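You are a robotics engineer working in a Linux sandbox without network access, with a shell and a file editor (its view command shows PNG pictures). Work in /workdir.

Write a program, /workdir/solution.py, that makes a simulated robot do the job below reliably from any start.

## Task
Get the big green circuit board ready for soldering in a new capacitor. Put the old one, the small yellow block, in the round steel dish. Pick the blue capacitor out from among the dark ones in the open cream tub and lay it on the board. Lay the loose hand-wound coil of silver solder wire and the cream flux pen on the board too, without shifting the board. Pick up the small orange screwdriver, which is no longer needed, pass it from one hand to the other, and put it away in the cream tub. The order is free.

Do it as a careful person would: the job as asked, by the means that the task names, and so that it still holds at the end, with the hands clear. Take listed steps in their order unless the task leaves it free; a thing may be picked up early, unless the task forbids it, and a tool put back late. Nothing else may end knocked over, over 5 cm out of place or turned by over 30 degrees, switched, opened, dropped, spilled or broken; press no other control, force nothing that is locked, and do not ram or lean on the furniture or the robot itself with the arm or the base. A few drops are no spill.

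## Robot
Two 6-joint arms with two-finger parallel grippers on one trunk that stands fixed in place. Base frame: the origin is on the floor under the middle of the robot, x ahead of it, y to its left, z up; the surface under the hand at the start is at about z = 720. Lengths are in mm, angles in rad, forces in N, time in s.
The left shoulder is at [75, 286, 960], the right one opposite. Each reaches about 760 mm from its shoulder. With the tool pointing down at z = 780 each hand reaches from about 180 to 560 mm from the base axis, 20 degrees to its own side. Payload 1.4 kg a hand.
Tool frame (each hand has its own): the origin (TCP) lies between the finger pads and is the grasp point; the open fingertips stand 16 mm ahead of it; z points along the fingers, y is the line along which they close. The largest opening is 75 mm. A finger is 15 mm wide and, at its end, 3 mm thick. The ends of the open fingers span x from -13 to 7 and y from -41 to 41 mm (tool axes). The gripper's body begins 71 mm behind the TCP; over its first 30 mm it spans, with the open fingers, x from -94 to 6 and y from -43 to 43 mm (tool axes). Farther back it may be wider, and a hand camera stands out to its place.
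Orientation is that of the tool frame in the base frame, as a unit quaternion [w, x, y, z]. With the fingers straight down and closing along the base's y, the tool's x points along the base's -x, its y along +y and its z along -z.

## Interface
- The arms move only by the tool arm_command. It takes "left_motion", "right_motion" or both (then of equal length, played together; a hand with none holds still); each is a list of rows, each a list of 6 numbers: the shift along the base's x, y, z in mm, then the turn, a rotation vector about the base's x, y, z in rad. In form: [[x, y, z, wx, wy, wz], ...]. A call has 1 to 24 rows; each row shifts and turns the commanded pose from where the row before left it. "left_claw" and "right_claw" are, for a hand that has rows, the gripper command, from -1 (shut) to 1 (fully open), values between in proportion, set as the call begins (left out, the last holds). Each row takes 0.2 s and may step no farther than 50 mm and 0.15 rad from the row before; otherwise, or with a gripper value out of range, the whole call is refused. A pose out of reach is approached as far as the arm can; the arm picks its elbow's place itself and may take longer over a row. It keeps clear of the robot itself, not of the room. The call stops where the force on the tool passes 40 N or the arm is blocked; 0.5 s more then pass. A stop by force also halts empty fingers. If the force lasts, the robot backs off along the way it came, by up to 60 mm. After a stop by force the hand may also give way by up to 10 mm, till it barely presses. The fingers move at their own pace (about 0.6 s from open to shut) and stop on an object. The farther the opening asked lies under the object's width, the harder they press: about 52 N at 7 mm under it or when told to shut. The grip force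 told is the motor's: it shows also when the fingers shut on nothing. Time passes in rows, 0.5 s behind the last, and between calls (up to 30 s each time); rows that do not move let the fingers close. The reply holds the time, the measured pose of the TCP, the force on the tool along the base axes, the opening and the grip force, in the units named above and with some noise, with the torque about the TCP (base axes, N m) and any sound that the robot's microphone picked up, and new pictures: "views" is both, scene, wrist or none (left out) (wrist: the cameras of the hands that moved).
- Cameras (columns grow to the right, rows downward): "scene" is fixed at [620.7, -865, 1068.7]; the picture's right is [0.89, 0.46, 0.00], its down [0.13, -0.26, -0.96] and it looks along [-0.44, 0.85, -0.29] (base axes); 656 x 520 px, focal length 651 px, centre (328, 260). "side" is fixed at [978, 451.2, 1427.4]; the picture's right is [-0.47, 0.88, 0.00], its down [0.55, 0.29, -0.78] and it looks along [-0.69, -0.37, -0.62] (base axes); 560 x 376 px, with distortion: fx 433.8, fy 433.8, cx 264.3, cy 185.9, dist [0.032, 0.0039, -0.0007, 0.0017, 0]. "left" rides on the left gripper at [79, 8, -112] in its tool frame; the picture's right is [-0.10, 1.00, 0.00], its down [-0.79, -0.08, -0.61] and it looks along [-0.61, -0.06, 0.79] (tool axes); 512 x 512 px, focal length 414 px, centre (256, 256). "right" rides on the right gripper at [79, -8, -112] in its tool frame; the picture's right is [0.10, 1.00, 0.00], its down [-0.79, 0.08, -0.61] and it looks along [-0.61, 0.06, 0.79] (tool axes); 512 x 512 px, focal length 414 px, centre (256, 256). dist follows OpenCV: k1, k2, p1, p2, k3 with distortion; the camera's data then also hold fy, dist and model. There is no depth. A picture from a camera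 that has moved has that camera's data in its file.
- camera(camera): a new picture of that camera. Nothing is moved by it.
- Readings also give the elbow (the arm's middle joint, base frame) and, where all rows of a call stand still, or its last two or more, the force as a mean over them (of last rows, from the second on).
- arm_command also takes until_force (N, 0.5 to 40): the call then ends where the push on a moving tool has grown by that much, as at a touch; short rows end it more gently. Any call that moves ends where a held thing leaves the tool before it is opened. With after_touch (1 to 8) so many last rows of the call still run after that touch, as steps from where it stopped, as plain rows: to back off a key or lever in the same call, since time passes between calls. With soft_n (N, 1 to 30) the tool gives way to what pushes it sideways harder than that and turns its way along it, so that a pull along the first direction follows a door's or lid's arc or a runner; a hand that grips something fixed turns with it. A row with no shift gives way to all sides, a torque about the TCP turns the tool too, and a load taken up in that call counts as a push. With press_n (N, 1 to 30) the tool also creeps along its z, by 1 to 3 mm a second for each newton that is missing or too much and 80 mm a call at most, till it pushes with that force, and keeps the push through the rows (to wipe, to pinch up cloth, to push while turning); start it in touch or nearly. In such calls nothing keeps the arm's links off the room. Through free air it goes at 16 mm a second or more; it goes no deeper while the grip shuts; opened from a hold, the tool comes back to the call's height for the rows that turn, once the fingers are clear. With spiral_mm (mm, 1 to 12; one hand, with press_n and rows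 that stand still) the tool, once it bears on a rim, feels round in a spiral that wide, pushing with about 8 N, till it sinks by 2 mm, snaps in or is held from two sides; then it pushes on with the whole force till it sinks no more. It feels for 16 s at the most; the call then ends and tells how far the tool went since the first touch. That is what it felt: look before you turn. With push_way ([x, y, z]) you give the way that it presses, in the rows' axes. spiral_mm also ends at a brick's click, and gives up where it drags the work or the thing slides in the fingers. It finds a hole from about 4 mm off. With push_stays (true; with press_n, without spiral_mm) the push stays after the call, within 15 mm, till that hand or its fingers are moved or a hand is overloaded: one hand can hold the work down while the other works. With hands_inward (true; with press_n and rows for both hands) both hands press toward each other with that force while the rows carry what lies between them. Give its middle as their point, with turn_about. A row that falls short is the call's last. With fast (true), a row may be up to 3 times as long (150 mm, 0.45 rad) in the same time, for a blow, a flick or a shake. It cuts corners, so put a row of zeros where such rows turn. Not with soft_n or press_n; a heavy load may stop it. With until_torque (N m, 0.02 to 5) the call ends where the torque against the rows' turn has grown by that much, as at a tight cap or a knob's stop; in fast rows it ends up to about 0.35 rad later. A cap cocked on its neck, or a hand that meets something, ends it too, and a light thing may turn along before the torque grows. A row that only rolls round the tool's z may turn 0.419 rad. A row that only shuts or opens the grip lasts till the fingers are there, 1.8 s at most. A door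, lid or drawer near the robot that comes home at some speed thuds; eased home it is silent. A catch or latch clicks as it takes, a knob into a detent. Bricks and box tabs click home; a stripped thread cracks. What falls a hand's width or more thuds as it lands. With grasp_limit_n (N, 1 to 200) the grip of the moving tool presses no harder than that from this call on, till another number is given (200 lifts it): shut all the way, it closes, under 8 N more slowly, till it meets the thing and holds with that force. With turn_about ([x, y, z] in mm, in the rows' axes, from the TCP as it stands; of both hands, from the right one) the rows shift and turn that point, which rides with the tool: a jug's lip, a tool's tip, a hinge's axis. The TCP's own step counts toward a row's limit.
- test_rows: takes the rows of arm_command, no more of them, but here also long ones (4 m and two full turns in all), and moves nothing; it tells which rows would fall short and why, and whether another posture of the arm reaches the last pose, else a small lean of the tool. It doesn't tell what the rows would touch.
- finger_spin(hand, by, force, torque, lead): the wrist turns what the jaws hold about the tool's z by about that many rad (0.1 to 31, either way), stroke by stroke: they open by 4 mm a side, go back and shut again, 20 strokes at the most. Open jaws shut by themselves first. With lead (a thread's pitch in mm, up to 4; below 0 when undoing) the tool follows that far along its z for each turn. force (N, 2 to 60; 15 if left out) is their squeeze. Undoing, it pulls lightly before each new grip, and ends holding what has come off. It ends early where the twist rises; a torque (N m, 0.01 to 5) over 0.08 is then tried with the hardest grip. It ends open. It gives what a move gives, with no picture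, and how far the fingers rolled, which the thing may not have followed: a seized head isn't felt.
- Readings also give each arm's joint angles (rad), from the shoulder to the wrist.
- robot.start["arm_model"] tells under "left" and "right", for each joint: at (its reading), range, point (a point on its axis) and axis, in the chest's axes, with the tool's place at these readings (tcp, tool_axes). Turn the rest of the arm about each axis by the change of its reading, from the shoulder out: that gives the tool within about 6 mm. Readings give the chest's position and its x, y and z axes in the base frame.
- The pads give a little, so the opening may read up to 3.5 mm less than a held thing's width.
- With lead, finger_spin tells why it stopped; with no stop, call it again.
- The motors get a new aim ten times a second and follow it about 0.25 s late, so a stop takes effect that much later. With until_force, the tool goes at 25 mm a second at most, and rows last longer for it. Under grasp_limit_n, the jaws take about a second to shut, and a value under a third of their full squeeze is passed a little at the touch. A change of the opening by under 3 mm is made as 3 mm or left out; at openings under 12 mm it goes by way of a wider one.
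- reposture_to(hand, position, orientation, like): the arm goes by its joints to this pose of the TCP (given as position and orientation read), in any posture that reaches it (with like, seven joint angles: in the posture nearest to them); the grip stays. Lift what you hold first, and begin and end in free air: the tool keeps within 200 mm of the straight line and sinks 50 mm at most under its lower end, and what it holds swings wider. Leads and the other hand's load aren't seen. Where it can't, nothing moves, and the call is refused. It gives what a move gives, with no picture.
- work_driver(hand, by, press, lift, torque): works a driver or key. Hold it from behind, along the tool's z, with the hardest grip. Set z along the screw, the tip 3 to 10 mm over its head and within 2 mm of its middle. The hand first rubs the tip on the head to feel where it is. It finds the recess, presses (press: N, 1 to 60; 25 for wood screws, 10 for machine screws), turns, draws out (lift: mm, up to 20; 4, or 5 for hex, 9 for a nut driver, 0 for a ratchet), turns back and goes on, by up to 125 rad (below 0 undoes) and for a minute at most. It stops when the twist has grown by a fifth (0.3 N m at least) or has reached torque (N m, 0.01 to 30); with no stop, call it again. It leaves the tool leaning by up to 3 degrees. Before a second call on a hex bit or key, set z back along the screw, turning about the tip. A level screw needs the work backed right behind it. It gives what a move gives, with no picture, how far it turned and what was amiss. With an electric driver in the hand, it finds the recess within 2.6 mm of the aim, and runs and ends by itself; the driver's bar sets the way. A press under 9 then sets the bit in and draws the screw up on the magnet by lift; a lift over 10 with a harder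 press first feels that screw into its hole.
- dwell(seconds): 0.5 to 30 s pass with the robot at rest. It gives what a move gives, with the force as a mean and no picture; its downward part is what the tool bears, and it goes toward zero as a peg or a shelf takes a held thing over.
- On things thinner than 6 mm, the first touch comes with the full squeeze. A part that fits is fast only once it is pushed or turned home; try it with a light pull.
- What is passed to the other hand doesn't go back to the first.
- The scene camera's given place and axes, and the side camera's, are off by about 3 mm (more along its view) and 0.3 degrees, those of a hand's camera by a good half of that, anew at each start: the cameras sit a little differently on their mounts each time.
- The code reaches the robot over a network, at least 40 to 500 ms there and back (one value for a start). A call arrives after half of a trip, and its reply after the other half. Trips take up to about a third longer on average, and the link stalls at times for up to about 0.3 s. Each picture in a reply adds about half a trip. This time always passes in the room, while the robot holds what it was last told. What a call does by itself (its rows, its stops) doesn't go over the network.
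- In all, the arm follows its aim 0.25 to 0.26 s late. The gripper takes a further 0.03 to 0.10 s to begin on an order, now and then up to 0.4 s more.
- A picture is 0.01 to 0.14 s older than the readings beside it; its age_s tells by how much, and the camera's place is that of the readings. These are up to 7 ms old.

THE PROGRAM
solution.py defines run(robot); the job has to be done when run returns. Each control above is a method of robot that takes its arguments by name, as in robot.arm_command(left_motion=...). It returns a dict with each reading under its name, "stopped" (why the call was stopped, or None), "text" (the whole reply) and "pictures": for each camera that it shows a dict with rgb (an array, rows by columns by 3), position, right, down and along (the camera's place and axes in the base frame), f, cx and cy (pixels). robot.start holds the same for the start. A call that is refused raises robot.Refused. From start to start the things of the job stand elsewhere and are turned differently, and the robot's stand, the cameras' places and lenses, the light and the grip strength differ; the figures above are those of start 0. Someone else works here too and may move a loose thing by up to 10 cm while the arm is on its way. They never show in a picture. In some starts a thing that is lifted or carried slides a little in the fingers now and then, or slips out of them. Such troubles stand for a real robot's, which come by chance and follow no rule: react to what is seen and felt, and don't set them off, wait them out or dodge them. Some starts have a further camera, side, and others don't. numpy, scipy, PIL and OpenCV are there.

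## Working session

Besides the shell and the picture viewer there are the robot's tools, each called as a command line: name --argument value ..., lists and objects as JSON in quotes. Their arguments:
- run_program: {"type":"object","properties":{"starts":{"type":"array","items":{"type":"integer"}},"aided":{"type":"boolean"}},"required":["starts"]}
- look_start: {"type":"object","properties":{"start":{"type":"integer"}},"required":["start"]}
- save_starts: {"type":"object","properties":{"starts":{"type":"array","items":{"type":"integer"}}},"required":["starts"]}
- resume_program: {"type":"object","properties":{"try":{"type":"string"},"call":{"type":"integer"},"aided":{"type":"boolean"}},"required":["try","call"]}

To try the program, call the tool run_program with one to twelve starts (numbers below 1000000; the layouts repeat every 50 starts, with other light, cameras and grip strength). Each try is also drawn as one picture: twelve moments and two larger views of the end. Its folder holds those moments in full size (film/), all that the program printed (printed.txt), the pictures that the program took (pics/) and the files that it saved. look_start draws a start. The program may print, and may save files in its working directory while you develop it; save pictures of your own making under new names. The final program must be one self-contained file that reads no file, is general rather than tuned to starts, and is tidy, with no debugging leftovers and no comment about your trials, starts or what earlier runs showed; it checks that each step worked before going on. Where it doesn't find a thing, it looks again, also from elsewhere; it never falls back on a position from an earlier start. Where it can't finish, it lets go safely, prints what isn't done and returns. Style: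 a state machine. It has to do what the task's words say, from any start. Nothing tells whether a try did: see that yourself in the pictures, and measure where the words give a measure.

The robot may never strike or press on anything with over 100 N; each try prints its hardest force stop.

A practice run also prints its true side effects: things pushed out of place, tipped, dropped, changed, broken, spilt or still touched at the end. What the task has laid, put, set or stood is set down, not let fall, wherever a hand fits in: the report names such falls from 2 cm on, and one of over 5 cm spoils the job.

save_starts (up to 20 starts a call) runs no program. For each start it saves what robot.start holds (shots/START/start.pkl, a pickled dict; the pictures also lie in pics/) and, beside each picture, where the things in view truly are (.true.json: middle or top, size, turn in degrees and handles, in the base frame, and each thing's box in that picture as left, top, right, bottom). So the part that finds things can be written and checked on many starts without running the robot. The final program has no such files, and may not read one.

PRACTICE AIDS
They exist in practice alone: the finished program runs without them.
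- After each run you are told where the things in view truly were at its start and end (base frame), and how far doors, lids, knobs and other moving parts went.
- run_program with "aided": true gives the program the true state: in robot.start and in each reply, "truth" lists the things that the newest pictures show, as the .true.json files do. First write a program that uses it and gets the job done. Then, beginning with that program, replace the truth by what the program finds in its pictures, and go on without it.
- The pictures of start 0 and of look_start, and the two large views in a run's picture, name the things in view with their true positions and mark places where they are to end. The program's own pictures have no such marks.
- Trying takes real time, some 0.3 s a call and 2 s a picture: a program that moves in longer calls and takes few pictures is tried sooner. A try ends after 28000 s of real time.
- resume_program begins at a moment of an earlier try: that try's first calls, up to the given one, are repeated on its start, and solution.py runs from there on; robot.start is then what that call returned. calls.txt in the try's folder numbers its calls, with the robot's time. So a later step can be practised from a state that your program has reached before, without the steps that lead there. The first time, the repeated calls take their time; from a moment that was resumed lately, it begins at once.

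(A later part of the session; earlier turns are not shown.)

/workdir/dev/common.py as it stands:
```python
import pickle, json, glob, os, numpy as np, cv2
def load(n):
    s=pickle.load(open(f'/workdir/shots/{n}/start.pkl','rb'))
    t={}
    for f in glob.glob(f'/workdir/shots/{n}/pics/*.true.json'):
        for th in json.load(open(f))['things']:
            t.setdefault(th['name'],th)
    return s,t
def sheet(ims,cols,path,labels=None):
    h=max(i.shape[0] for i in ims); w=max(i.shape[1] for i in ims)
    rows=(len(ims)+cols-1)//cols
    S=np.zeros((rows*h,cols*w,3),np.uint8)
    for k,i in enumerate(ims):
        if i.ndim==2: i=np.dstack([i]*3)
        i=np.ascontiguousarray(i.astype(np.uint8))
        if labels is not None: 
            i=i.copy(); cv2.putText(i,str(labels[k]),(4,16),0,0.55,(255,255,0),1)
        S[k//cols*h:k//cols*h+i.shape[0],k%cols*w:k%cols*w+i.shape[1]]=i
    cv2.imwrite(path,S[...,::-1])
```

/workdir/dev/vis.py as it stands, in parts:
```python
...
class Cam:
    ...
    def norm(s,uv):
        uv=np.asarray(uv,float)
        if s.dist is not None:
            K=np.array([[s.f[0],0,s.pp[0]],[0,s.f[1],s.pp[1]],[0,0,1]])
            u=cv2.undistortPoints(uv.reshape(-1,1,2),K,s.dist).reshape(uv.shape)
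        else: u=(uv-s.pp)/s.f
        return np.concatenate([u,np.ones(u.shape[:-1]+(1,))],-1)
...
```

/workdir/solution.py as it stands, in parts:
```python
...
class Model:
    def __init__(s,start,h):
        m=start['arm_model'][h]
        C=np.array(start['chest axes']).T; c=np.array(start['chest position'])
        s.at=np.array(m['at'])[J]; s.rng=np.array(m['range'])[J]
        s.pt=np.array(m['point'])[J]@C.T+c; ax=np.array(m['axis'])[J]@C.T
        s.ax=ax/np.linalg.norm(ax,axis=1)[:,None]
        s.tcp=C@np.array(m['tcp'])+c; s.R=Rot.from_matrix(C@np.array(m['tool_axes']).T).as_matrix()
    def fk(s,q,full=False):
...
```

run_program --starts '[0]'

```text
start 0: the program ran to its end; ended at 37 s after 39 calls; force stops 0; side effects: none; picture: runs/006_start0/film.png
truly, at the start (base frame, mm): yellow film capacitor middle [381.0, -271.0, 727.0], turned -3.0 degrees; steel dish middle [497.0, -177.0, 745.0], turned 11.0 degrees; blue film capacitor middle [305.0, -71.0, 752.0], turned -138.0 degrees; green circuit board middle [289.0, 226.0, 731.0], turned 172.0 degrees; hand coil of solder middle [489.0, 421.0, 728.0], turned 95.0 degrees; flux pen middle [205.0, -319.0, 728.0], turned 99.0 degrees; orange screwdriver middle [342.0, -389.0, 726.0], turned 18.0 degrees; open parts tub middle [275.0, -102.0, 755.0], turned -178.0 degrees; brown four microfarad capacitor middle [313.0, -151.0, 755.0], turned -106.0 degrees; black one microfarad capacitor middle [263.0, -152.0, 752.0], turned -96.0 degrees; brown five microfarad capacitor middle [304.0, -149.0, 734.0], turned -98.0 degrees; black two microfarad capacitor middle [259.0, -155.0, 733.0], turned -93.0 degrees; black point-three microfarad capacitor middle [306.0, -102.0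, 732.0], turned -176.0 degrees; black eight microfarad capacitor middle [299.0, -61.0, 733.0], turned -178.0 degrees; black wire offcut middle [473.0, -214.0, 726.0]; black one-point-five microfarad capacitor middle [236.0, -84.0, 730.0], turned -88.0 degrees
truly, at the end (base frame, mm): yellow film capacitor middle [381.0, -271.0, 727.0], turned -3.0 degrees; steel dish middle [497.0, -177.0, 745.0], turned 11.0 degrees; blue film capacitor middle [305.0, -71.0, 752.0], turned -138.0 degrees; green circuit board middle [289.0, 226.0, 731.0], turned 172.0 degrees; hand coil of solder middle [489.0, 421.0, 728.0], turned 95.0 degrees; flux pen middle [205.0, -319.0, 728.0], turned 99.0 degrees; orange screwdriver middle [342.0, -389.0, 726.0], turned 18.0 degrees; open parts tub middle [275.0, -102.0, 755.0], turned -178.0 degrees; brown four microfarad capacitor middle [313.0, -151.0, 755.0], turned -106.0 degrees; black one microfarad capacitor middle [263.0, -152.0, 752.0], turned -96.0 degrees; brown five microfarad capacitor middle [304.0, -149.0, 734.0], turned -98.0 degrees; black two microfarad capacitor middle [259.0, -155.0, 733.0], turned -93.0 degrees; black point-three microfarad capacitor middle [306.0, -102.0, 732.0], turned -176.0 degrees; black wire offcut middle [473.0, -214.0, 726.0]; black one-point-five microfarad capacitor middle [236.0, -84.0, 730.0], turned -88.0 degrees; black eight microfarad capacitor middle [299.0, -61.0, 733.0], turned -178.0 degrees
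 -0.6] F [2.4, 1.5, -3.1] None
17.7 d [-1.4  0.2 -0.5] pos [ 305.2 -272.4  762.4] rot [ 0.   -0.11 -0.11] p-cmd [-0.4 -0.2 -0.2] F [3.9, 1.1, -1.1] None
18.5 d [-1.2  0.4 -0.4] pos [ 303.8 -271.7  761.8] rot [0.   0.   0.34] p-cmd [-0.6  0.1 -0.4] F [3.9, 0.3, -1.9] None
20.9 d [0 0 0] pos [ 303.8 -272.1  761.8] rot [0.   0.   0.23] p-cmd [-0.6 -0.3 -0.4] F [2.4, 0.1, -2.3] None
21.6 d [ 0  0 -4] pos [ 306.5 -272.2  760.5] rot [ 0.11 -0.8   0.11] p-cmd [ 2.1 -0.4  2.3] F [-0.8, 1.0, 1.6] None
22.4 d [ 0  0 -4] pos [ 307.2 -272.4  757.5] rot [ 0.11 -0.92  0.23] p-cmd [ 2.8 -0.6  3.3] F [-0.6, 0.4, 1.9] None
23.1 d [ 0  0 -4] pos [ 307.7 -271.9  753. ] rot [ 0.11 -1.03  0.23] p-cmd [ 3.3 -0.1  2.8] F [-0.1, 0.4, 3.0] None
23.9 d [ 0  0 -4] pos [ 306.7 -272.1  749.4] rot [ 0.11 -0.92  0.23] p-cmd [ 2.3 -0.3  3.2] F [-2.3, 0.9, 2.8] None
24.7 d [ 0  0 -4] pos [ 307.1 -271.9  745.6] rot [ 0.11 -0.92  0.23] p-cmd [ 2.7 -0.1  3.4] F [-0.2, 0.9, 0.9] None
25.4 d [ 0  0 -4] pos [ 306. -272.  741.] rot [ 0.11 -0.8   0.34] p-cmd [ 1.6 -0.2  2.8] F [-0.6, 0.0, 0.6] None
26.2 d [ 0  0 -4] pos [ 306.6 -271.9  738. ] rot [ 0.11 -0.92  0.23] p-cmd [ 2.2 -0.1  3.8] F [0.3, 0.5, 2.1] None
27.0 d [ 0  0 -4] pos [ 306.7 -271.2  735.6] rot [ 0.11 -0.92  0.34] p-cmd [2.3 0.6 5.4] F [-1.2, 0.0, 4.4] None
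27.7 d [ 0  0 -4] pos [ 306.8 -271.7  735.6] rot [ 0.11 -0.92  0.34] p-cmd [2.4 0.1 9.4] F [-2.7, -0.8, 9.0] None
28.5 d [ 0  0 -4] pos [ 306.9 -271.7  735.6] rot [ 0.11 -0.69  0.34] p-cmd [ 2.5  0.1 13.4] F [-3.2, -1.3, 14.1] None
29.3 d [ 0  0 -4] pos [ 306.8 -271.8  735.6] rot [ 0.11 -0.57  0.23] p-cmd [ 2.4  0.  17.4] F [-3.6, 0.2, 17.9] None
30.0 d [ 0  0 -4] pos [ 306.8 -271.7  735.6] rot [ 0.   -0.46  0.34] p-cmd [ 2.4  0.1 21.4] F [-4.1, -1.4, 22.9] None
31.4 d [ 0  0 48] pos [ 303.4 -271.3  760.8] rot [ 0.11 -0.23  0.34] p-cmd [-1.   0.5 -1.4] F [2.3, 0.0, -4.4] None
33.5 d [  0   0 -48] pos [ 304.3 -272.1  736.5] rot [ 0.11 -0.34  0.23] p-cmd [-0.1 -0.3 22.3] F [-1.1, -0.4, 0.7] stopped in row 7 (right hand): the force on the tool changed by as much as was asked; the commanded pose now lies on the row's line, as far along as the tool got
34.7 d [0 0 0] pos [ 304.2 -272.   736. ] rot [ 0.11 -0.46  0.34] p-cmd [-0.2 -0.2 21.8] F [1.0, -0.2, -0.5] None
36.1 d [ 0  0 40] pos [ 301.6 -272.2  772.4] rot [0.   0.11 0.34] p-cmd [-2.8 -0.4 18.2] F [0.1, 0.3, -3.6] None
37.2 d [0 0 0] pos [ 301.2 -272.4  772.7] rot [0.   0.23 0.34] p-cmd [-3.2 -0.6 18.5] F [0.3, 0.0, -1.5] None
```

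```bash
cd /workdir/dev; head -24 ../runs/006_start0/printed.txt
```

```text
right t 2.2 cmd [ 300. -270.  800.] err [ 2.5 -0.7  2.8] [-0.2 -0.5  0.1] F [-0.5, 0.6, 1.8] w 25.8 None
3.0 d [-2.5  0.7 -2.8] pos [ 298.8 -270.4  799.3] rot [0.11 0.   0.  ] p-cmd [ 1.3 -1.1  2.1] F [0.1, 0.8, 0.7] None
3.8 d [1.2 0.4 0.7] pos [ 298.6 -269.7  799.5] rot [0.11 0.   0.11] p-cmd [-0.1 -0.8  1.6] F [-2.6, -0.9, 0.1] None
4.6 d [ 1.4 -0.3  0.5] pos [ 298.6 -269.9  799.1] rot [0.   0.11 0.11] p-cmd [-1.5 -0.7  0.7] F [0.0, -1.0, 1.0] None
5.3 d [ 1.4 -0.1  0.9] pos [ 299.7 -269.7  799.2] rot [0. 0. 0.] p-cmd [-1.8 -0.4 -0.1] F [-4.4, -0.7, -0.1] None
6.1 d [ 0.3 -0.3  0.8] pos [ 301.1 -269.9  800.2] rot [ 0.    0.   -0.11] p-cmd [-0.7 -0.3  0.1] F [-3.2, 0.4, -0.1] None
6.9 d [-1.1 -0.1 -0.2] pos [ 301.  -269.4  800.2] rot [0. 0. 0.] p-cmd [0.3 0.3 0.3] F [0.0, 0.5, 1.2] None
right t 8.0 cmd [ 300. -270.  760.] err [2.  0.9 3. ] [ 0.  -0.5  0.1] F [-1.0, -1.6, 2.4] w 25.8 None
8.8 d [-2.  -0.9 -3. ] pos [ 300.6 -269.3  759.9] rot [ 0.11 -0.34  0.  ] p-cmd [2.6 1.6 2.9] F [1.1, 0.4, 2.0] None
9.6 d [-0.6 -0.7  0.1] pos [ 297.9 -270.5  759.3] rot [ 0.    0.46 -0.11] p-cmd [0.5 1.1 2.2] F [-2.4, 0.5, 2.2] None
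10.3 d [2.1 0.5 0.7] pos [ 298.4 -270.2  759.5] rot [0.   0.57 0.  ] p-cmd [-1.1  0.9  1.7] F [-1.7, 0.2, 2.5] None
11.1 d [1.6 0.2 0.5] pos [ 301.1 -269.7  759. ] rot [ 0.   -0.11  0.11] p-cmd [0.  1.2 0.7] F [0.1, -0.4, -1.4] None
11.9 d [-1.1 -0.3  1. ] pos [ 301.1 -270.4  759.2] rot [ 0.   -0.11 -0.11] p-cmd [ 1.1  0.8 -0.1] F [1.3, 1.9, -1.7] None
12.6 d [-1.1  0.4  0.8] pos [ 299.8 -270.   759.3] rot [0.   0.11 0.  ] p-cmd [ 0.9  0.8 -0.8] F [2.8, 1.0, -2.5] None
right t 13.6 cmd [ 304. -272.  762.] err [-2.3  0.6 -0.7] [ 0.   0.3 -0.1] F [-2.9, 1.3, -1.7] w 25.8 None
14.5 d [ 2.3 -0.6  0.7] pos [ 305.1 -272.2  762.6] rot [0.11 0.   0.23] p-cmd [-1.2  0.4 -0.1] F [2.7, 1.8, -2.6] None
15.3 d [-1.1  0.2 -0.6] pos [ 303.5 -272.1  761.3] rot [ 0.    0.   -0.11] p-cmd [-1.7  0.3 -0.8] F [-2.7, 1.0, -0.9] None
16.1 d [0.5 0.1 0.7] pos [ 302.7 -271.9  761.7] rot [-0.11  0.23  0.  ] p-cmd [-3.   0.4 -1.1] F [-0.1, -0.7, -1.6] None
16.9 d [ 1.3 -0.1  0.3] pos [ 305.4 -272.2  762.5] rot [ 0.   -0.11 -0.11] p-cmd [-1.6  0.2 -0.6] F [2.4, 1.5, -3.1] None
17.7 d [-1.4  0.2 -0.5] pos [ 305.2 -272.4  762.4] rot [ 0.   -0.11 -0.11] p-cmd [-0.4 -0.2 -0.2] F [3.9, 1.1, -1.1] None
18.5 d [-1.2  0.4 -0.4] pos [ 303.8 -271.7  761.8] rot [0.   0.   0.34] p-cmd [-0.6  0.1 -0.4] F [3.9, 0.3, -1.9] None
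20.9 d [0 0 0] pos [ 303.8 -272.1  761.8] rot [0.   0.   0.23] p-cmd [-0.6 -0.3 -0.4] F [2.4, 0.1, -2.3] None
21.6 d [ 0  0 -4] pos [ 306.5 -272.2  760.5] rot [ 0.11 -0.8   0.11] p-cmd [ 2.1 -0.4  2.3] F [-0.8, 1.0, 1.6] None
22.4 d [ 0  0 -4] pos [ 307.2 -272.4  757.5] rot [ 0.11 -0.92  0.23] p-cmd [ 2.8 -0.6  3.3] F [-0.6, 0.4, 1.9] None
```

```bash
mkdir -p /workdir/src; cd /workdir/src; cat > 10_core.py <<'E'
"""Get the circuit board ready for soldering.

The robot first looks over the bench with both hand cameras and works out from
these pictures how far its arms truly lie from their readings.  A state machine
then takes each thing through find, aim, grasp, pass over, carry, set down and
check, and goes back to finding it whenever a step has not worked.

Lengths are in mm and angles in rad, in the base frame unless said otherwise.
"""
import enum
import itertools
from dataclasses import dataclass
from typing import NamedTuple

import cv2
import numpy as np
from scipy import ndimage, sparse
from scipy.optimize import least_squares
from scipy.sparse.csgraph import connected_components
from scipy.spatial.transform import Rotation

DEG = np.pi / 180
HANDS = ("left", "right")
UP = np.array([0.0, 0.0, 1.0])
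TABLE_Z = 720.0
MAT_Z = 724.0


# --------------------------------------------------------------------------
# Geometry
# --------------------------------------------------------------------------

def turn(vector):
    """Rotation matrices of rotation vectors."""
    vector = np.asarray(vector, float)
    return Rotation.from_rotvec(vector.reshape(-1, 3)).as_matrix().reshape(vector.shape + (3,))


def turn_vector(matrix):
    return Rotation.from_matrix(matrix).as_rotvec()


def unit(vector):
    return vector / np.linalg.norm(vector, axis=-1, keepdims=True)


def apply(matrix, vector):
    return np.einsum("...ij,...j->...i", matrix, vector)


class Pose(NamedTuple):
    """A frame: its origin, and its axes as columns."""
    p: np.ndarray
    R: np.ndarray

    def __matmul__(self, other):
        return Pose(self.p + self.R @ other.p, self.R @ other.R)

    def inverse(self):
        return Pose(-self.R.T @ self.p, self.R.T)

    def place(self, points):
        return np.asarray(points, float) @ self.R.T + self.p

    def local(self, points):
        return (np.asarray(points, float) - self.p) @ self.R

    def shifted(self, shift):
        return Pose(self.p + shift, self.R)

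    @property
    def yaw(self):
        return np.arctan2(self.R[1, 0], self.R[0, 0])


def flat_pose(x, y, z, yaw=0.0):
    return Pose(np.array([x, y, z], float), turn(yaw * UP))


def hand_axes(heading, pitch=0.0, lean=0.0):
    """Tool axes with the fingers down and the camera facing `heading`; `pitch`
    swings the fingertips forward, and `lean` swings them to the left."""
    return (turn(heading * UP) @ turn([lean, 0, 0]) @ turn([0, -pitch, 0])
            @ np.diag([-1.0, 1.0, -1.0]))


# --------------------------------------------------------------------------
# The arm and its hand
# --------------------------------------------------------------------------

FULL_OPENING = 75.0
FINGERTIP = 16.0
FINGER_FRONT = 7.0
# Sections through a finger in the tool frame: z, x of its back, thickness.
FINGER_SECTIONS = np.array([(-72, -94, 23), (-56, -94, 23), (-47, -67, 20), (-35, -49, 16),
                            (-20, -35, 12), (0, -19, 7), (FINGERTIP, -7, 3)])


def box_corners(xs, ys, zs):
    return np.array(list(itertools.product(xs, ys, zs)), float)


def hand_pieces(opening):
    """The hand as convex pieces, each given by its corners in the tool frame."""
    pieces = [box_corners((-94, 7), (-46, 46), (-95, -66))]
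    for side in (-1, 1):
        sections = [box_corners((back, FINGER_FRONT),
                                (side * opening / 2, side * (opening / 2 + thick)), (z,))
                    for z, back, thick in FINGER_SECTIONS]
        pieces += [np.vstack(pair) for pair in zip(sections, sections[1:])]
    return pieces


def hand_points(opening):
    """Points on the outside of the fingers and the camera, in the tool frame."""
    points = [box_corners((75, 105), (-20, 20), (-137, -107))]
    for z in (FINGERTIP, 8, 0, -8, -16, -24, -32, -40, -48, -56, -72):
        back, thick = (np.interp(z, FINGER_SECTIONS[:, 0], FINGER_SECTIONS[:, k]) for k in (1, 2))
        half = opening / 2 + thick
        points.append(box_corners(np.linspace(back, FINGER_FRONT, 3), (-half, half), (z,)))
    return np.vstack(points)


class Arm:
    """An arm's kinematics, with the errors by which it truly lies off its readings."""

    MOVING = [0, 1, 3, 4, 5, 6]
    JOINTS, SAG, BASE, MOUNT, AIM = (slice(0, 6), slice(6, 9), slice(9, 12),
                                     slice(12, 15), slice(15, 18))
    ERROR_SPREAD = np.array([0.7 * DEG] * 3 + [3 * DEG] * 3 + [0.4 * DEG] * 3
                            + [10.0] * 3 + [1.5] * 3 + [0.2 * DEG] * 3)
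    STRAIGHTEST_ELBOW = 32 * DEG

    def __init__(self, name, start):
        model = start["arm_model"][name]
        chest = Pose(np.array(start["chest position"]), np.array(start["chest axes"]).T)
        self.name = name
        self.home = np.array(model["at"])[self.MOVING]
        self.limits = np.array(model["range"])[self.MOVING].T + [[0.06], [-0.06]]
        self.limits[0, 2] = self.STRAIGHTEST_ELBOW
        self.pivots = chest.place(np.array(model["point"])[self.MOVING])
        self.axes = unit(np.array(model["axis"])[self.MOVING] @ chest.R.T)
        self.tool = chest @ Pose(np.array(model["tcp"]),
                                 turn(turn_vector(np.array(model["tool_axes"]).T)))
        self.errors = np.zeros(len(self.ERROR_SPREAD))

    def chain(self, q):
        """TCP, tool axes, joint pivots and joint axes at (many) joint angles."""
        R = np.broadcast_to(np.eye(3), q.shape[:-1] + (3, 3))
        shift = np.zeros(q.shape[:-1] + (3,))
        pivots, axes = [], []
        for k in range(6):
            pivots.append(R @ self.pivots[k] + shift)
            axes.append(R @ self.axes[k])
            R = R @ turn(self.axes[k] * (q[..., k, None] - self.home[k]))
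            shift = pivots[k] - R @ self.pivots[k]
        return R @ self.tool.p + shift, R @ self.tool.R, np.stack(pivots, -2), np.stack(axes, -2)

    def loads(self, q):
        """How hard the hand's weight pulls on shoulder, elbow and wrist."""
        tcp, R, pivots, axes = self.chain(q)
        levers = tcp + R @ [-44, 0, -120] - pivots[1:4]
        return np.sum(np.cross(levers, -UP) * axes[1:4], axis=1) / [300, 300, 100]

    def true_joints(self, q):
        return q + self.errors[self.JOINTS] + np.r_[0, self.errors[self.SAG] * self.loads(q), 0, 0]

    def correction(self, q, play=0.0):
        """The motion that takes the hand from where it is read to where it is."""
        true = Pose(*self.chain(self.true_joints(q) + play)[:2]).shifted(self.errors[self.BASE])
        return true @ Pose(*self.chain(q)[:2]).inverse()

    def solve(self, poses):
        """Joint readings for true tool poses, and which of the poses are in reach."""
        goal = np.array([pose.p for pose in poses]) - self.errors[self.BASE]
        goal_R = np.array([pose.R for pose in poses])
        q = np.tile([0, 0.4, 1.6, 0.8, np.pi / 2, 0], (len(poses), 1))
        offsets = self.true_joints(q[0]) - q[0]
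        out = goal - self.pivots[0]
        q[:, 0] = np.arctan2(out[:, 1], out[:, 0]) * self.axes[0, 2]
        for _ in range(16):
            tcp, R, pivots, axes = self.chain(q + offsets)
            miss = np.hstack([(goal - tcp) / 200, turn_vector(goal_R @ R.swapaxes(1, 2))])
            slopes = np.concatenate([np.cross(axes, tcp[:, None] - pivots) / 200, axes], axis=2)
            step = np.linalg.solve(slopes @ slopes.swapaxes(1, 2) + 1e-3 * np.eye(6),
                                   slopes @ miss[..., None])[..., 0]
            step /= np.maximum(1, np.abs(step).max(axis=1, keepdims=True) / 0.5)
            q = np.clip(q + step, *self.limits)
        return q, np.abs(miss).max(axis=1) < 2e-3

    def bearing(self, point):
        """The direction from the shoulder to a point."""
        return np.arctan2(point[1] - self.pivots[0, 1], point[0] - self.pivots[0, 0])

    def reading(self, reply):
        """Joint angles and tool pose as a reply gives them."""
        w, x, y, z = reply[f"{self.name}_orientation"]
        pose = Pose(np.array(reply[f"{self.name}_position"], float),
                    Rotation.from_quat([x, y, z, w]).as_matrix())
        return np.array(reply[f"{self.name}_joint angles"])[self.MOVING], pose


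# --------------------------------------------------------------------------
# Pictures
# --------------------------------------------------------------------------

class Patch(NamedTuple):
    """A level grid of points; its rows run along x and its columns along y."""
    x0: float
    x1: float
    y0: float
    y1: float
    z: float
    step: float

    def points(self):
        x, y = np.meshgrid(np.arange(self.x0, self.x1, self.step),
                           np.arange(self.y0, self.y1, self.step), indexing="ij")
        return np.stack([x, y, np.full(x.shape, float(self.z))], axis=-1)

    def point(self, row, column):
        return np.stack(np.broadcast_arrays(self.x0 + row * self.step,
                                            self.y0 + column * self.step, float(self.z)), axis=-1)


class View:
    """A picture with its camera.  `free` marks what the camera's own hand leaves in sight."""

    def __init__(self, picture, arm=None, reply=None):
        self.rgb = np.ascontiguousarray(picture["rgb"], np.uint8)
        axes = np.array([picture["right"], picture["down"], picture["along"]], float).T
        self.given = Pose(np.array(picture["position"], float), turn(turn_vector(axes)))
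        self.focal = np.array([picture["f"], picture.get("fy") or picture["f"]], float)
        self.centre = np.array([picture["cx"], picture["cy"]]) - 0.5
        self.distortion = None if picture.get("dist") is None else np.array(picture["dist"], float)
        self.arm = arm
        self.play = np.zeros(6)
        self.free = np.ones(self.rgb.shape[:2], np.uint8)
        if arm:
            self.joints, self.read_tool = arm.reading(reply)
        self.update()
        if arm:
            self.hide(self.tool, reply[f"{arm.name}_gripper_width"])

    def update(self):
        """Work out the camera's true pose from the errors known so far."""
        if self.arm is None:
            self.pose = Pose(self.given.p + self.play[:3], turn(self.play[3:]) @ self.given.R)
            return
        errors = self.arm.errors
        mount = self.read_tool.inverse() @ self.given
        self.tool = self.arm.correction(self.joints, self.play) @ self.read_tool
        self.pose = self.tool @ Pose(mount.p + errors[Arm.MOUNT], turn(errors[Arm.AIM]) @ mount.R)

    def hide(self, tool, opening):
        """Mark the pixels that a hand at this pose covers."""
        covered = np.zeros_like(self.free)
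        for piece in hand_pieces(opening):
            corners = tool.place(piece)
            if self.pose.local(corners)[:, 2].min() > 10:
                hull = cv2.convexHull(np.round(self.project(corners)).astype(np.int32))
                cv2.fillConvexPoly(covered, hull, 1)
        self.free[cv2.dilate(covered, np.ones((11, 11), np.uint8)) > 0] = 0

    def project(self, points):
        local = self.pose.local(points)
        flat = np.clip(local[..., :2] / np.maximum(local[..., 2:], 1e-3), -3, 3)
        if self.distortion is not None:
            k1, k2, p1, p2, k3 = self.distortion
            x, y = np.moveaxis(np.clip(flat, -1.2, 1.2), -1, 0)
            r2 = x * x + y * y
            gain = 1 + r2 * (k1 + r2 * (k2 + r2 * k3))
            flat = np.stack([x * gain + 2 * p1 * x * y + p2 * (r2 + 2 * x * x),
                             y * gain + p1 * (r2 + 2 * y * y) + 2 * p2 * x * y], axis=-1)
        return flat * self.focal + self.centre

    def slants(self, pixels):
        """Pixels as tangents of their angles from the camera's axis."""
        flat = (np.asarray(pixels, float) - self.centre) / self.focal
        if self.distortion is None:
            return flat
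        return cv2.undistortPoints(flat.reshape(-1, 1, 2), np.eye(3),
                                   self.distortion).reshape(flat.shape)

    def rays(self, pixels):
        flat = self.slants(pixels)
        return np.concatenate([flat, np.ones_like(flat[..., :1])], axis=-1) @ self.pose.R.T

    def on_level(self, pixels, z):
        """Where the rays through these pixels come down to the height z."""
        rays = self.rays(pixels)
        return self.pose.p + rays * (z - self.pose.p[2]) / np.minimum(rays[..., 2:], -1e-3)

    def sample(self, image, points):
        """The values of an image of this view at a two-dimensional array of points."""
        pixels = self.project(points).astype(np.float32)
        return cv2.remap(image, pixels, None, cv2.INTER_LINEAR)

    def shows(self, points):
        """Which points lie inside the picture and not behind a hand."""
        column, row = np.moveaxis(np.round(self.project(points)).astype(int), -1, 0)
        rows, columns = self.free.shape
        inside = (row >= 0) & (row < rows) & (column >= 0) & (column < columns)
        return inside & (self.free[row.clip(0, rows - 1), column.clip(0, columns - 1)] > 0)


E
cat > 20_calib.py <<'E'
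# --------------------------------------------------------------------------
# Calibration: the arms' errors, from spots that several pictures share
# --------------------------------------------------------------------------

class Spots(NamedTuple):
    places: np.ndarray
    slants: np.ndarray
    looks: np.ndarray
    angles: np.ndarray


def find_spots(view):
    """Distinctive spots on the bench, described as they would look from above."""
    patch = Patch(150, 900, -620, 620, TABLE_Z + 10, 0.9)
    grid = patch.points()
    grey = (255 * (cv2.cvtColor(view.rgb, cv2.COLOR_RGB2GRAY) / 255) ** 0.7).astype(np.uint8)
    above, free = cv2.split(view.sample(np.dstack([grey, view.free]), grid))
    free = cv2.erode(free, np.ones((9, 9), np.uint8))
    left, top, width, height = cv2.boundingRect(free)
    if min(width, height) < 30:
        return None
    window = np.s_[top:top + height, left:left + width]
    sift = cv2.SIFT_create(1500, contrastThreshold=0.02)
    keys, looks = sift.detectAndCompute(above[window], free[window])
    if len(keys) < 10:
        return None
    columns, rows = np.array([key.pt for key in keys]).T
    places = patch.point(rows + top, columns + left)
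    return Spots(places, view.slants(view.project(places)),
                 np.sqrt(looks / looks.sum(axis=1, keepdims=True)),
                 np.array([key.angle for key in keys]))


def match_spots(a, b):
    """Index pairs of the spots that are the same in two pictures."""
    unlike = 2 - 2 * a.looks @ b.looks.T
    apart = np.hypot(*(np.subtract.outer(a.places[:, k], b.places[:, k]) for k in (0, 1)))
    turned = np.abs((np.subtract.outer(a.angles, b.angles) + 180) % 360 - 180)
    unlike[(apart > 130) | (turned > 35)] = 4
    best = unlike.argmin(axis=1)
    first, second = np.partition(unlike, 1, axis=1)[:, :2].T
    mutual = unlike.argmin(axis=0)[best] == np.arange(len(best))
    own = np.flatnonzero(mutual & (first < 0.6 * second) & (first < 0.3))
    if len(own) >= 10:
        _, agree = cv2.findHomography(a.places[own, :2], b.places[best[own], :2], cv2.RANSAC, 8)
        if agree is not None and agree.sum() >= 8:
            return np.column_stack([own, best[own]])[agree[:, 0] > 0]
    return np.zeros((0, 2), int)


def track_spots(views):
    """Sightings of shared spots: in which view, of which spot, at what slant, roughly where."""
    found = [(k, spots) for k, spots in enumerate(map(find_spots, views)) if spots]
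    starts = np.cumsum([0] + [len(spots.places) for _, spots in found])
    pairs = np.vstack([match_spots(found[a][1], found[b][1]) + starts[[a, b]]
                       for a, b in itertools.combinations(range(len(found)), 2)])
    links = sparse.coo_matrix((np.ones(len(pairs)), pairs.T), shape=(starts[-1],) * 2)
    count, spot = connected_components(links, directed=False)
    view = np.repeat([k for k, _ in found], np.diff(starts))
    tally = np.zeros((count, len(views)), int)
    np.add.at(tally, (spot, view), 1)
    keep = ((tally.sum(axis=1) >= 2) & (tally.max(axis=1) == 1))[spot]
    return (view[keep], np.unique(spot[keep], return_inverse=True)[1],
            np.vstack([spots.slants for _, spots in found])[keep],
            np.vstack([spots.places for _, spots in found])[keep])


def camera_slopes(view):
    """How the camera shifts and turns with the view's own play and with its arm's errors."""
    if view.arm is None:
        return np.eye(6), None
    arm = view.arm
    _, R, pivots, axes = arm.chain(arm.true_joints(view.joints))
    joints = np.hstack([np.cross(axes, view.pose.p - arm.errors[Arm.BASE] - pivots), axes]).T
    return joints, np.hstack([joints, joints[:, 1:4] * arm.loads(view.joints), np.eye(6, 3),
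                              np.kron(np.eye(2), R)])


def calibrate(arms, views):
    """Adjust the arms' errors till all pictures agree (a bundle adjustment).
    Returns for each arm how many sightings bear the result out."""
    view_of, spot_of, slants, rough = track_spots(views)
    if len(spot_of) == 0:
        return [0] * len(arms)
    spots = np.column_stack([np.bincount(spot_of, c) / np.bincount(spot_of) for c in rough.T])
    unknowns = [arm.errors for arm in arms] + [view.play for view in views]
    first = np.cumsum([0] + [len(part) for part in unknowns])
    spread = np.concatenate([Arm.ERROR_SPREAD] * len(arms)
                            + [[0.12 * DEG] * 6 if view.arm else [3.0] * 3 + [0.2 * DEG] * 3
                               for view in views])
    focal = np.array([view.focal[0] for view in views])[view_of]
    spot_stiffness = np.array([1e-6, 1e-6, 1e-4])

    def blocks(data, columns, width):
        return sparse.bsr_matrix((data, columns, np.arange(len(data) + 1)),
                                 shape=(data.shape[1] * len(data), data.shape[2] * width)).tocsr()

    for tolerance in np.maximum(0.8, 60 * 0.7 ** np.arange(24)):
        to_cameras = np.zeros((len(views), 6, first[-1]))
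        for k, view in enumerate(views):
            own, shared = camera_slopes(view)
            to_cameras[k, :, first[len(arms) + k]:first[len(arms) + k + 1]] = own
            if view.arm:
                index = arms.index(view.arm)
                to_cameras[k, :, first[index]:first[index + 1]] = shared
        to_cameras = to_cameras.reshape(-1, first[-1])

        axes = np.array([view.pose.R.T for view in views])[view_of]
        lines = spots[spot_of] - np.array([view.pose.p for view in views])[view_of]
        local = apply(axes, lines)
        depth = np.maximum(local[:, 2], 50)
        seen = local[:, :2] / depth[:, None]
        miss = (seen - slants) * focal[:, None]
        off = np.linalg.norm(miss, axis=1)
        weight = 1 / np.hypot(1, off / tolerance) / max(0.7, tolerance / 4)
        by_spot = ((axes[:, :2] - seen[..., None] * axes[:, 2:])
                   * (weight * focal / depth)[:, None, None])
        by_camera = np.concatenate([-by_spot, np.cross(by_spot, lines[:, None])], axis=2)

        C, S = blocks(by_camera, view_of, len(views)), blocks(by_spot, spot_of, len(spots))
        miss = (miss * weight[:, None]).ravel()
        firmness = np.tile(np.diag(spot_stiffness), (len(spots), 1, 1))
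        np.add.at(firmness, spot_of, by_spot.swapaxes(1, 2) @ by_spot)
        give = blocks(np.linalg.inv(firmness), np.arange(len(spots)), len(spots))
        spot_pull = S.T @ miss + ((spots - rough[0]) * UP * spot_stiffness).ravel()
        coupling = C.T @ S
        normal = (C.T @ C - coupling @ give @ coupling.T).toarray()
        pull = C.T @ miss - coupling @ (give @ spot_pull)
        step = -np.linalg.solve(to_cameras.T @ normal @ to_cameras + np.diag(spread ** -2),
                                to_cameras.T @ pull + np.concatenate(unknowns) / spread ** 2)
        spots -= (give @ (spot_pull + coupling.T @ (to_cameras @ step))).reshape(-1, 3)
        for part, change in zip(unknowns, np.split(step, first[1:-1])):
            part += change
        for view in views:
            view.update()
    agreeing = np.bincount(view_of[off < 1.5], minlength=len(views))
    return [sum(count for count, view in zip(agreeing, views) if view.arm is arm) for arm in arms]


E
cat > 30_body.py <<'E'
# --------------------------------------------------------------------------
# Moving the robot, in true poses
# --------------------------------------------------------------------------

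class Setback(Exception):
    """A step has not worked; the message says what was seen or felt."""


class Body:
    """Commands the arms and keeps their latest readings."""

    MAX_ROWS = 24

    def __init__(self, robot):
        self.robot = robot
        self.reply = robot.start
        self.arms = {hand: Arm(hand, robot.start) for hand in HANDS}
        self.command = {hand: self.arms[hand].reading(self.reply)[1] for hand in HANDS}

    def pose(self, hand):
        joints, read = self.arms[hand].reading(self.reply)
        return self.arms[hand].correction(joints) @ read

    def opening(self, hand):
        return self.reply[f"{hand}_gripper_width"]

    def view_of(self, camera, picture):
        view = View(picture, self.arms.get(camera), self.reply)
        for hand in HANDS:
            if hand != camera:
                view.hide(self.pose(hand), self.opening(hand))
        return view

    def look(self, camera):
        return self.view_of(camera, self.robot.camera(camera=camera)["pictures"][camera])

    def fixed_cameras(self):
        return [camera for camera in self.robot.start["pictures"] if camera not in HANDS]

    def play(self, commands, stride, rest=0, **options):
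        """Take the commanded poses straight to new ones.  Tells whether nothing stopped them."""
        ways = {hand: np.r_[goal.p - self.command[hand].p,
                            turn_vector(goal.R @ self.command[hand].R.T)]
                for hand, goal in commands.items()}
        count = max(max(np.linalg.norm(way[:3]) / stride, np.linalg.norm(way[3:]) / 0.14, 1)
                    for way in ways.values())
        shares = np.ones(int(np.ceil(count)))
        if count > 2:
            shares = np.r_[0.5, shares, 0.4]
        shares = np.r_[shares / shares.sum(), np.zeros(rest)]
        for part in np.array_split(shares, -(-len(shares) // self.MAX_ROWS)):
            rows = {f"{hand}_motion": np.outer(part, way).tolist() for hand, way in ways.items()}
            self.reply = self.robot.arm_command(**rows, **options)
            if self.reply["stopped"]:
                for hand in commands:
                    self.command[hand] = self.arms[hand].reading(self.reply)[1]
                return False
        self.command.update(commands)
        return True

    def command_for(self, hand, goal):
        arm = self.arms[hand]
        return arm.correction(arm.solve([goal])[0][0]).inverse() @ goal

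    def move(self, goals, stride=35.0, **options):
        """Move hands straight to true poses."""
        return self.play({hand: self.command_for(hand, goal) for hand, goal in goals.items()},
                         stride, **options)


E
cat > ../dev/exp5.py <<'E'
SURVEY = [
    {"left": (330, 130, 950, -80, 0), "right": (250, -420, 960, -20, 0)},
    {"left": (430, 60, 930, -30, 12), "right": (300, -480, 960, 65, 0)},
    {"left": (260, 250, 960, 0, 0), "right": (430, -400, 930, 10, 5)},
    {"left": (290, 220, 960, 75, 0), "right": (270, -260, 960, -85, 0)},
    {"left": (450, 330, 930, 10, 5), "right": (470, -170, 930, 10, 10)},
    {"left": (480, 400, 880, -30, 20), "right": (400, -20, 930, 55, 18)},
    {"left": (380, 450, 930, -70, 0), "right": (330, -170, 950, 80, 0)},
]
def run(robot):
    body=Body(robot)
    views=[body.view_of(c,p) for c,p in robot.start['pictures'].items()]
    for stop in SURVEY:
        goals={h:Pose(np.array(v[:3],float),hand_axes(v[3]*DEG,v[4]*DEG)) for h,v in stop.items()}
        if not body.move(goals,rest=1): print(body.reply['stopped'])
        views+=[body.look(h) for h in HANDS]
    import time; t=time.process_time()
    print(calibrate(list(body.arms.values()),views),time.process_time()-t)
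    return body,views
E
cat > ../dev/logwrap.py <<'E'


_run = run
def run(robot):
    import pickle
    log=[('start',{},robot.start)]
    class W:
        start=robot.start; Refused=robot.Refused
        def __getattr__(s,name):
            def f(**k):
                r=getattr(robot,name)(**k); log.append((name,k,r)); return r
            return f
    import builtins
    global print
    def print(*a):
        log.append(('print',' '.join(map(str,a)),{}))
    try: _run(W())
    finally:
        def small(r):
            r=dict(r)
            if 'pictures' in r: r['pictures']={c:dict(p,rgb=cv2.imencode('.png',np.ascontiguousarray(p['rgb']))[1]) for c,p in r['pictures'].items()}
            return r
        pickle.dump([(n,k,small(r)) for n,k,r in log],open('log.pkl','wb'))
        builtins.print([k for n,k,r in log if n=='print'][-1:])
E
cd ../dev; cat ../src/*.py exp5.py > m.py; cat m.py logwrap.py > ../solution.py; df -h /workdir | tail -1; python3 -c "
from m import *; from common import load
import pickle,time
np.set_printoptions(precision=2,suppress=True,linewidth=190)
s,t=load(0); b=Body(type('R',(),{'start':s}))
for h in HANDS:
    q,ok=b.arms[h].solve([Pose(np.array(v[h][:3],float),hand_axes(v[h][3]*DEG,v[h][4]*DEG)) for v in SURVEY]); print(ok)
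L=pickle.load(open('../runs/004_start3/log.pkl','rb')); b=Body(type('R',(),{'start':L[0][2]})); V=[]
for n,k,r in L[:8]:
    b.reply=r; V+=[b.view_of(c,p) for c,p in r['pictures'].items()]
t=time.time(); print(calibrate(list(b.arms.values()),V),time.time()-t)
for a in b.arms.values(): print(a.errors[:9]/DEG,a.errors[9:15],a.errors[15:]/DEG)
from common import sheet
sheet([np.where(v.free[...,None]>0,v.rgb,v.rgb+np.uint8([0,60,0])) for v in V[1:3]],2,'a.png')
"
```

```text
/dev/vda        252G  1.8G   80G   3% /
[ True  True  True  True  True  True  True]
[ True  True  True  True  True  True  True]
[np.int64(1785), np.int64(967)] 5.96101188659668
[-0.02 -0.49  0.27 -3.57  0.09  1.53  0.21  0.09  0.05] [-13.05   0.61  -4.1    0.52  -0.82  -1.38] [-0.13 -0.08  0.03]
[ 0.54 -0.13 -0.23 -2.24  2.61 -4.19  0.13 -0.04  0.27] [-9.8   8.37 -7.18  0.47 -0.62 -0.  ] [ 0.07 -0.06  0.  ]
```

View /workdir/dev/a.png

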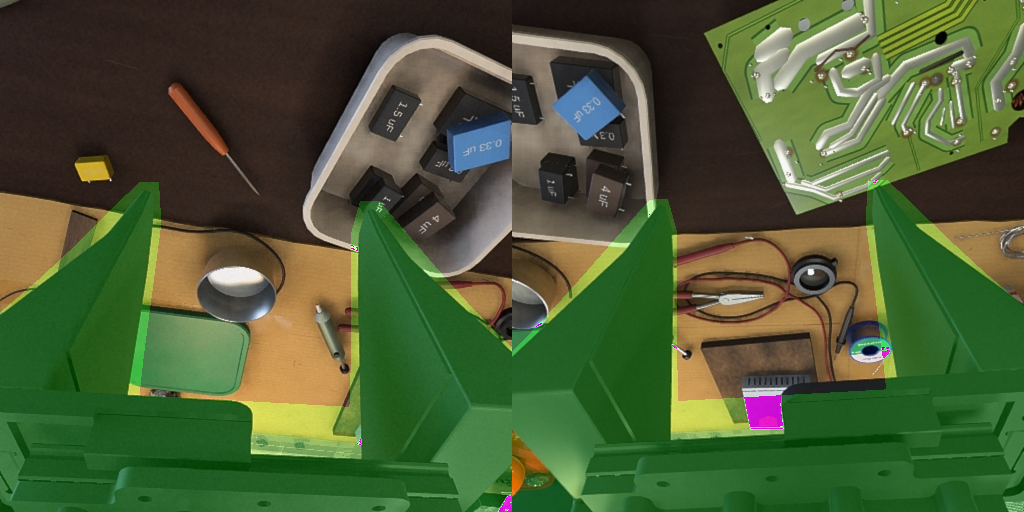

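```bash
cd /workdir/dev; sed -i 's/(-95, -66))/(-95, -62))/' ../src/10_core.py; cat ../src/*.py exp5.py > m.py; cat m.py logwrap.py > ../solution.py
```

```text
(no output)
```

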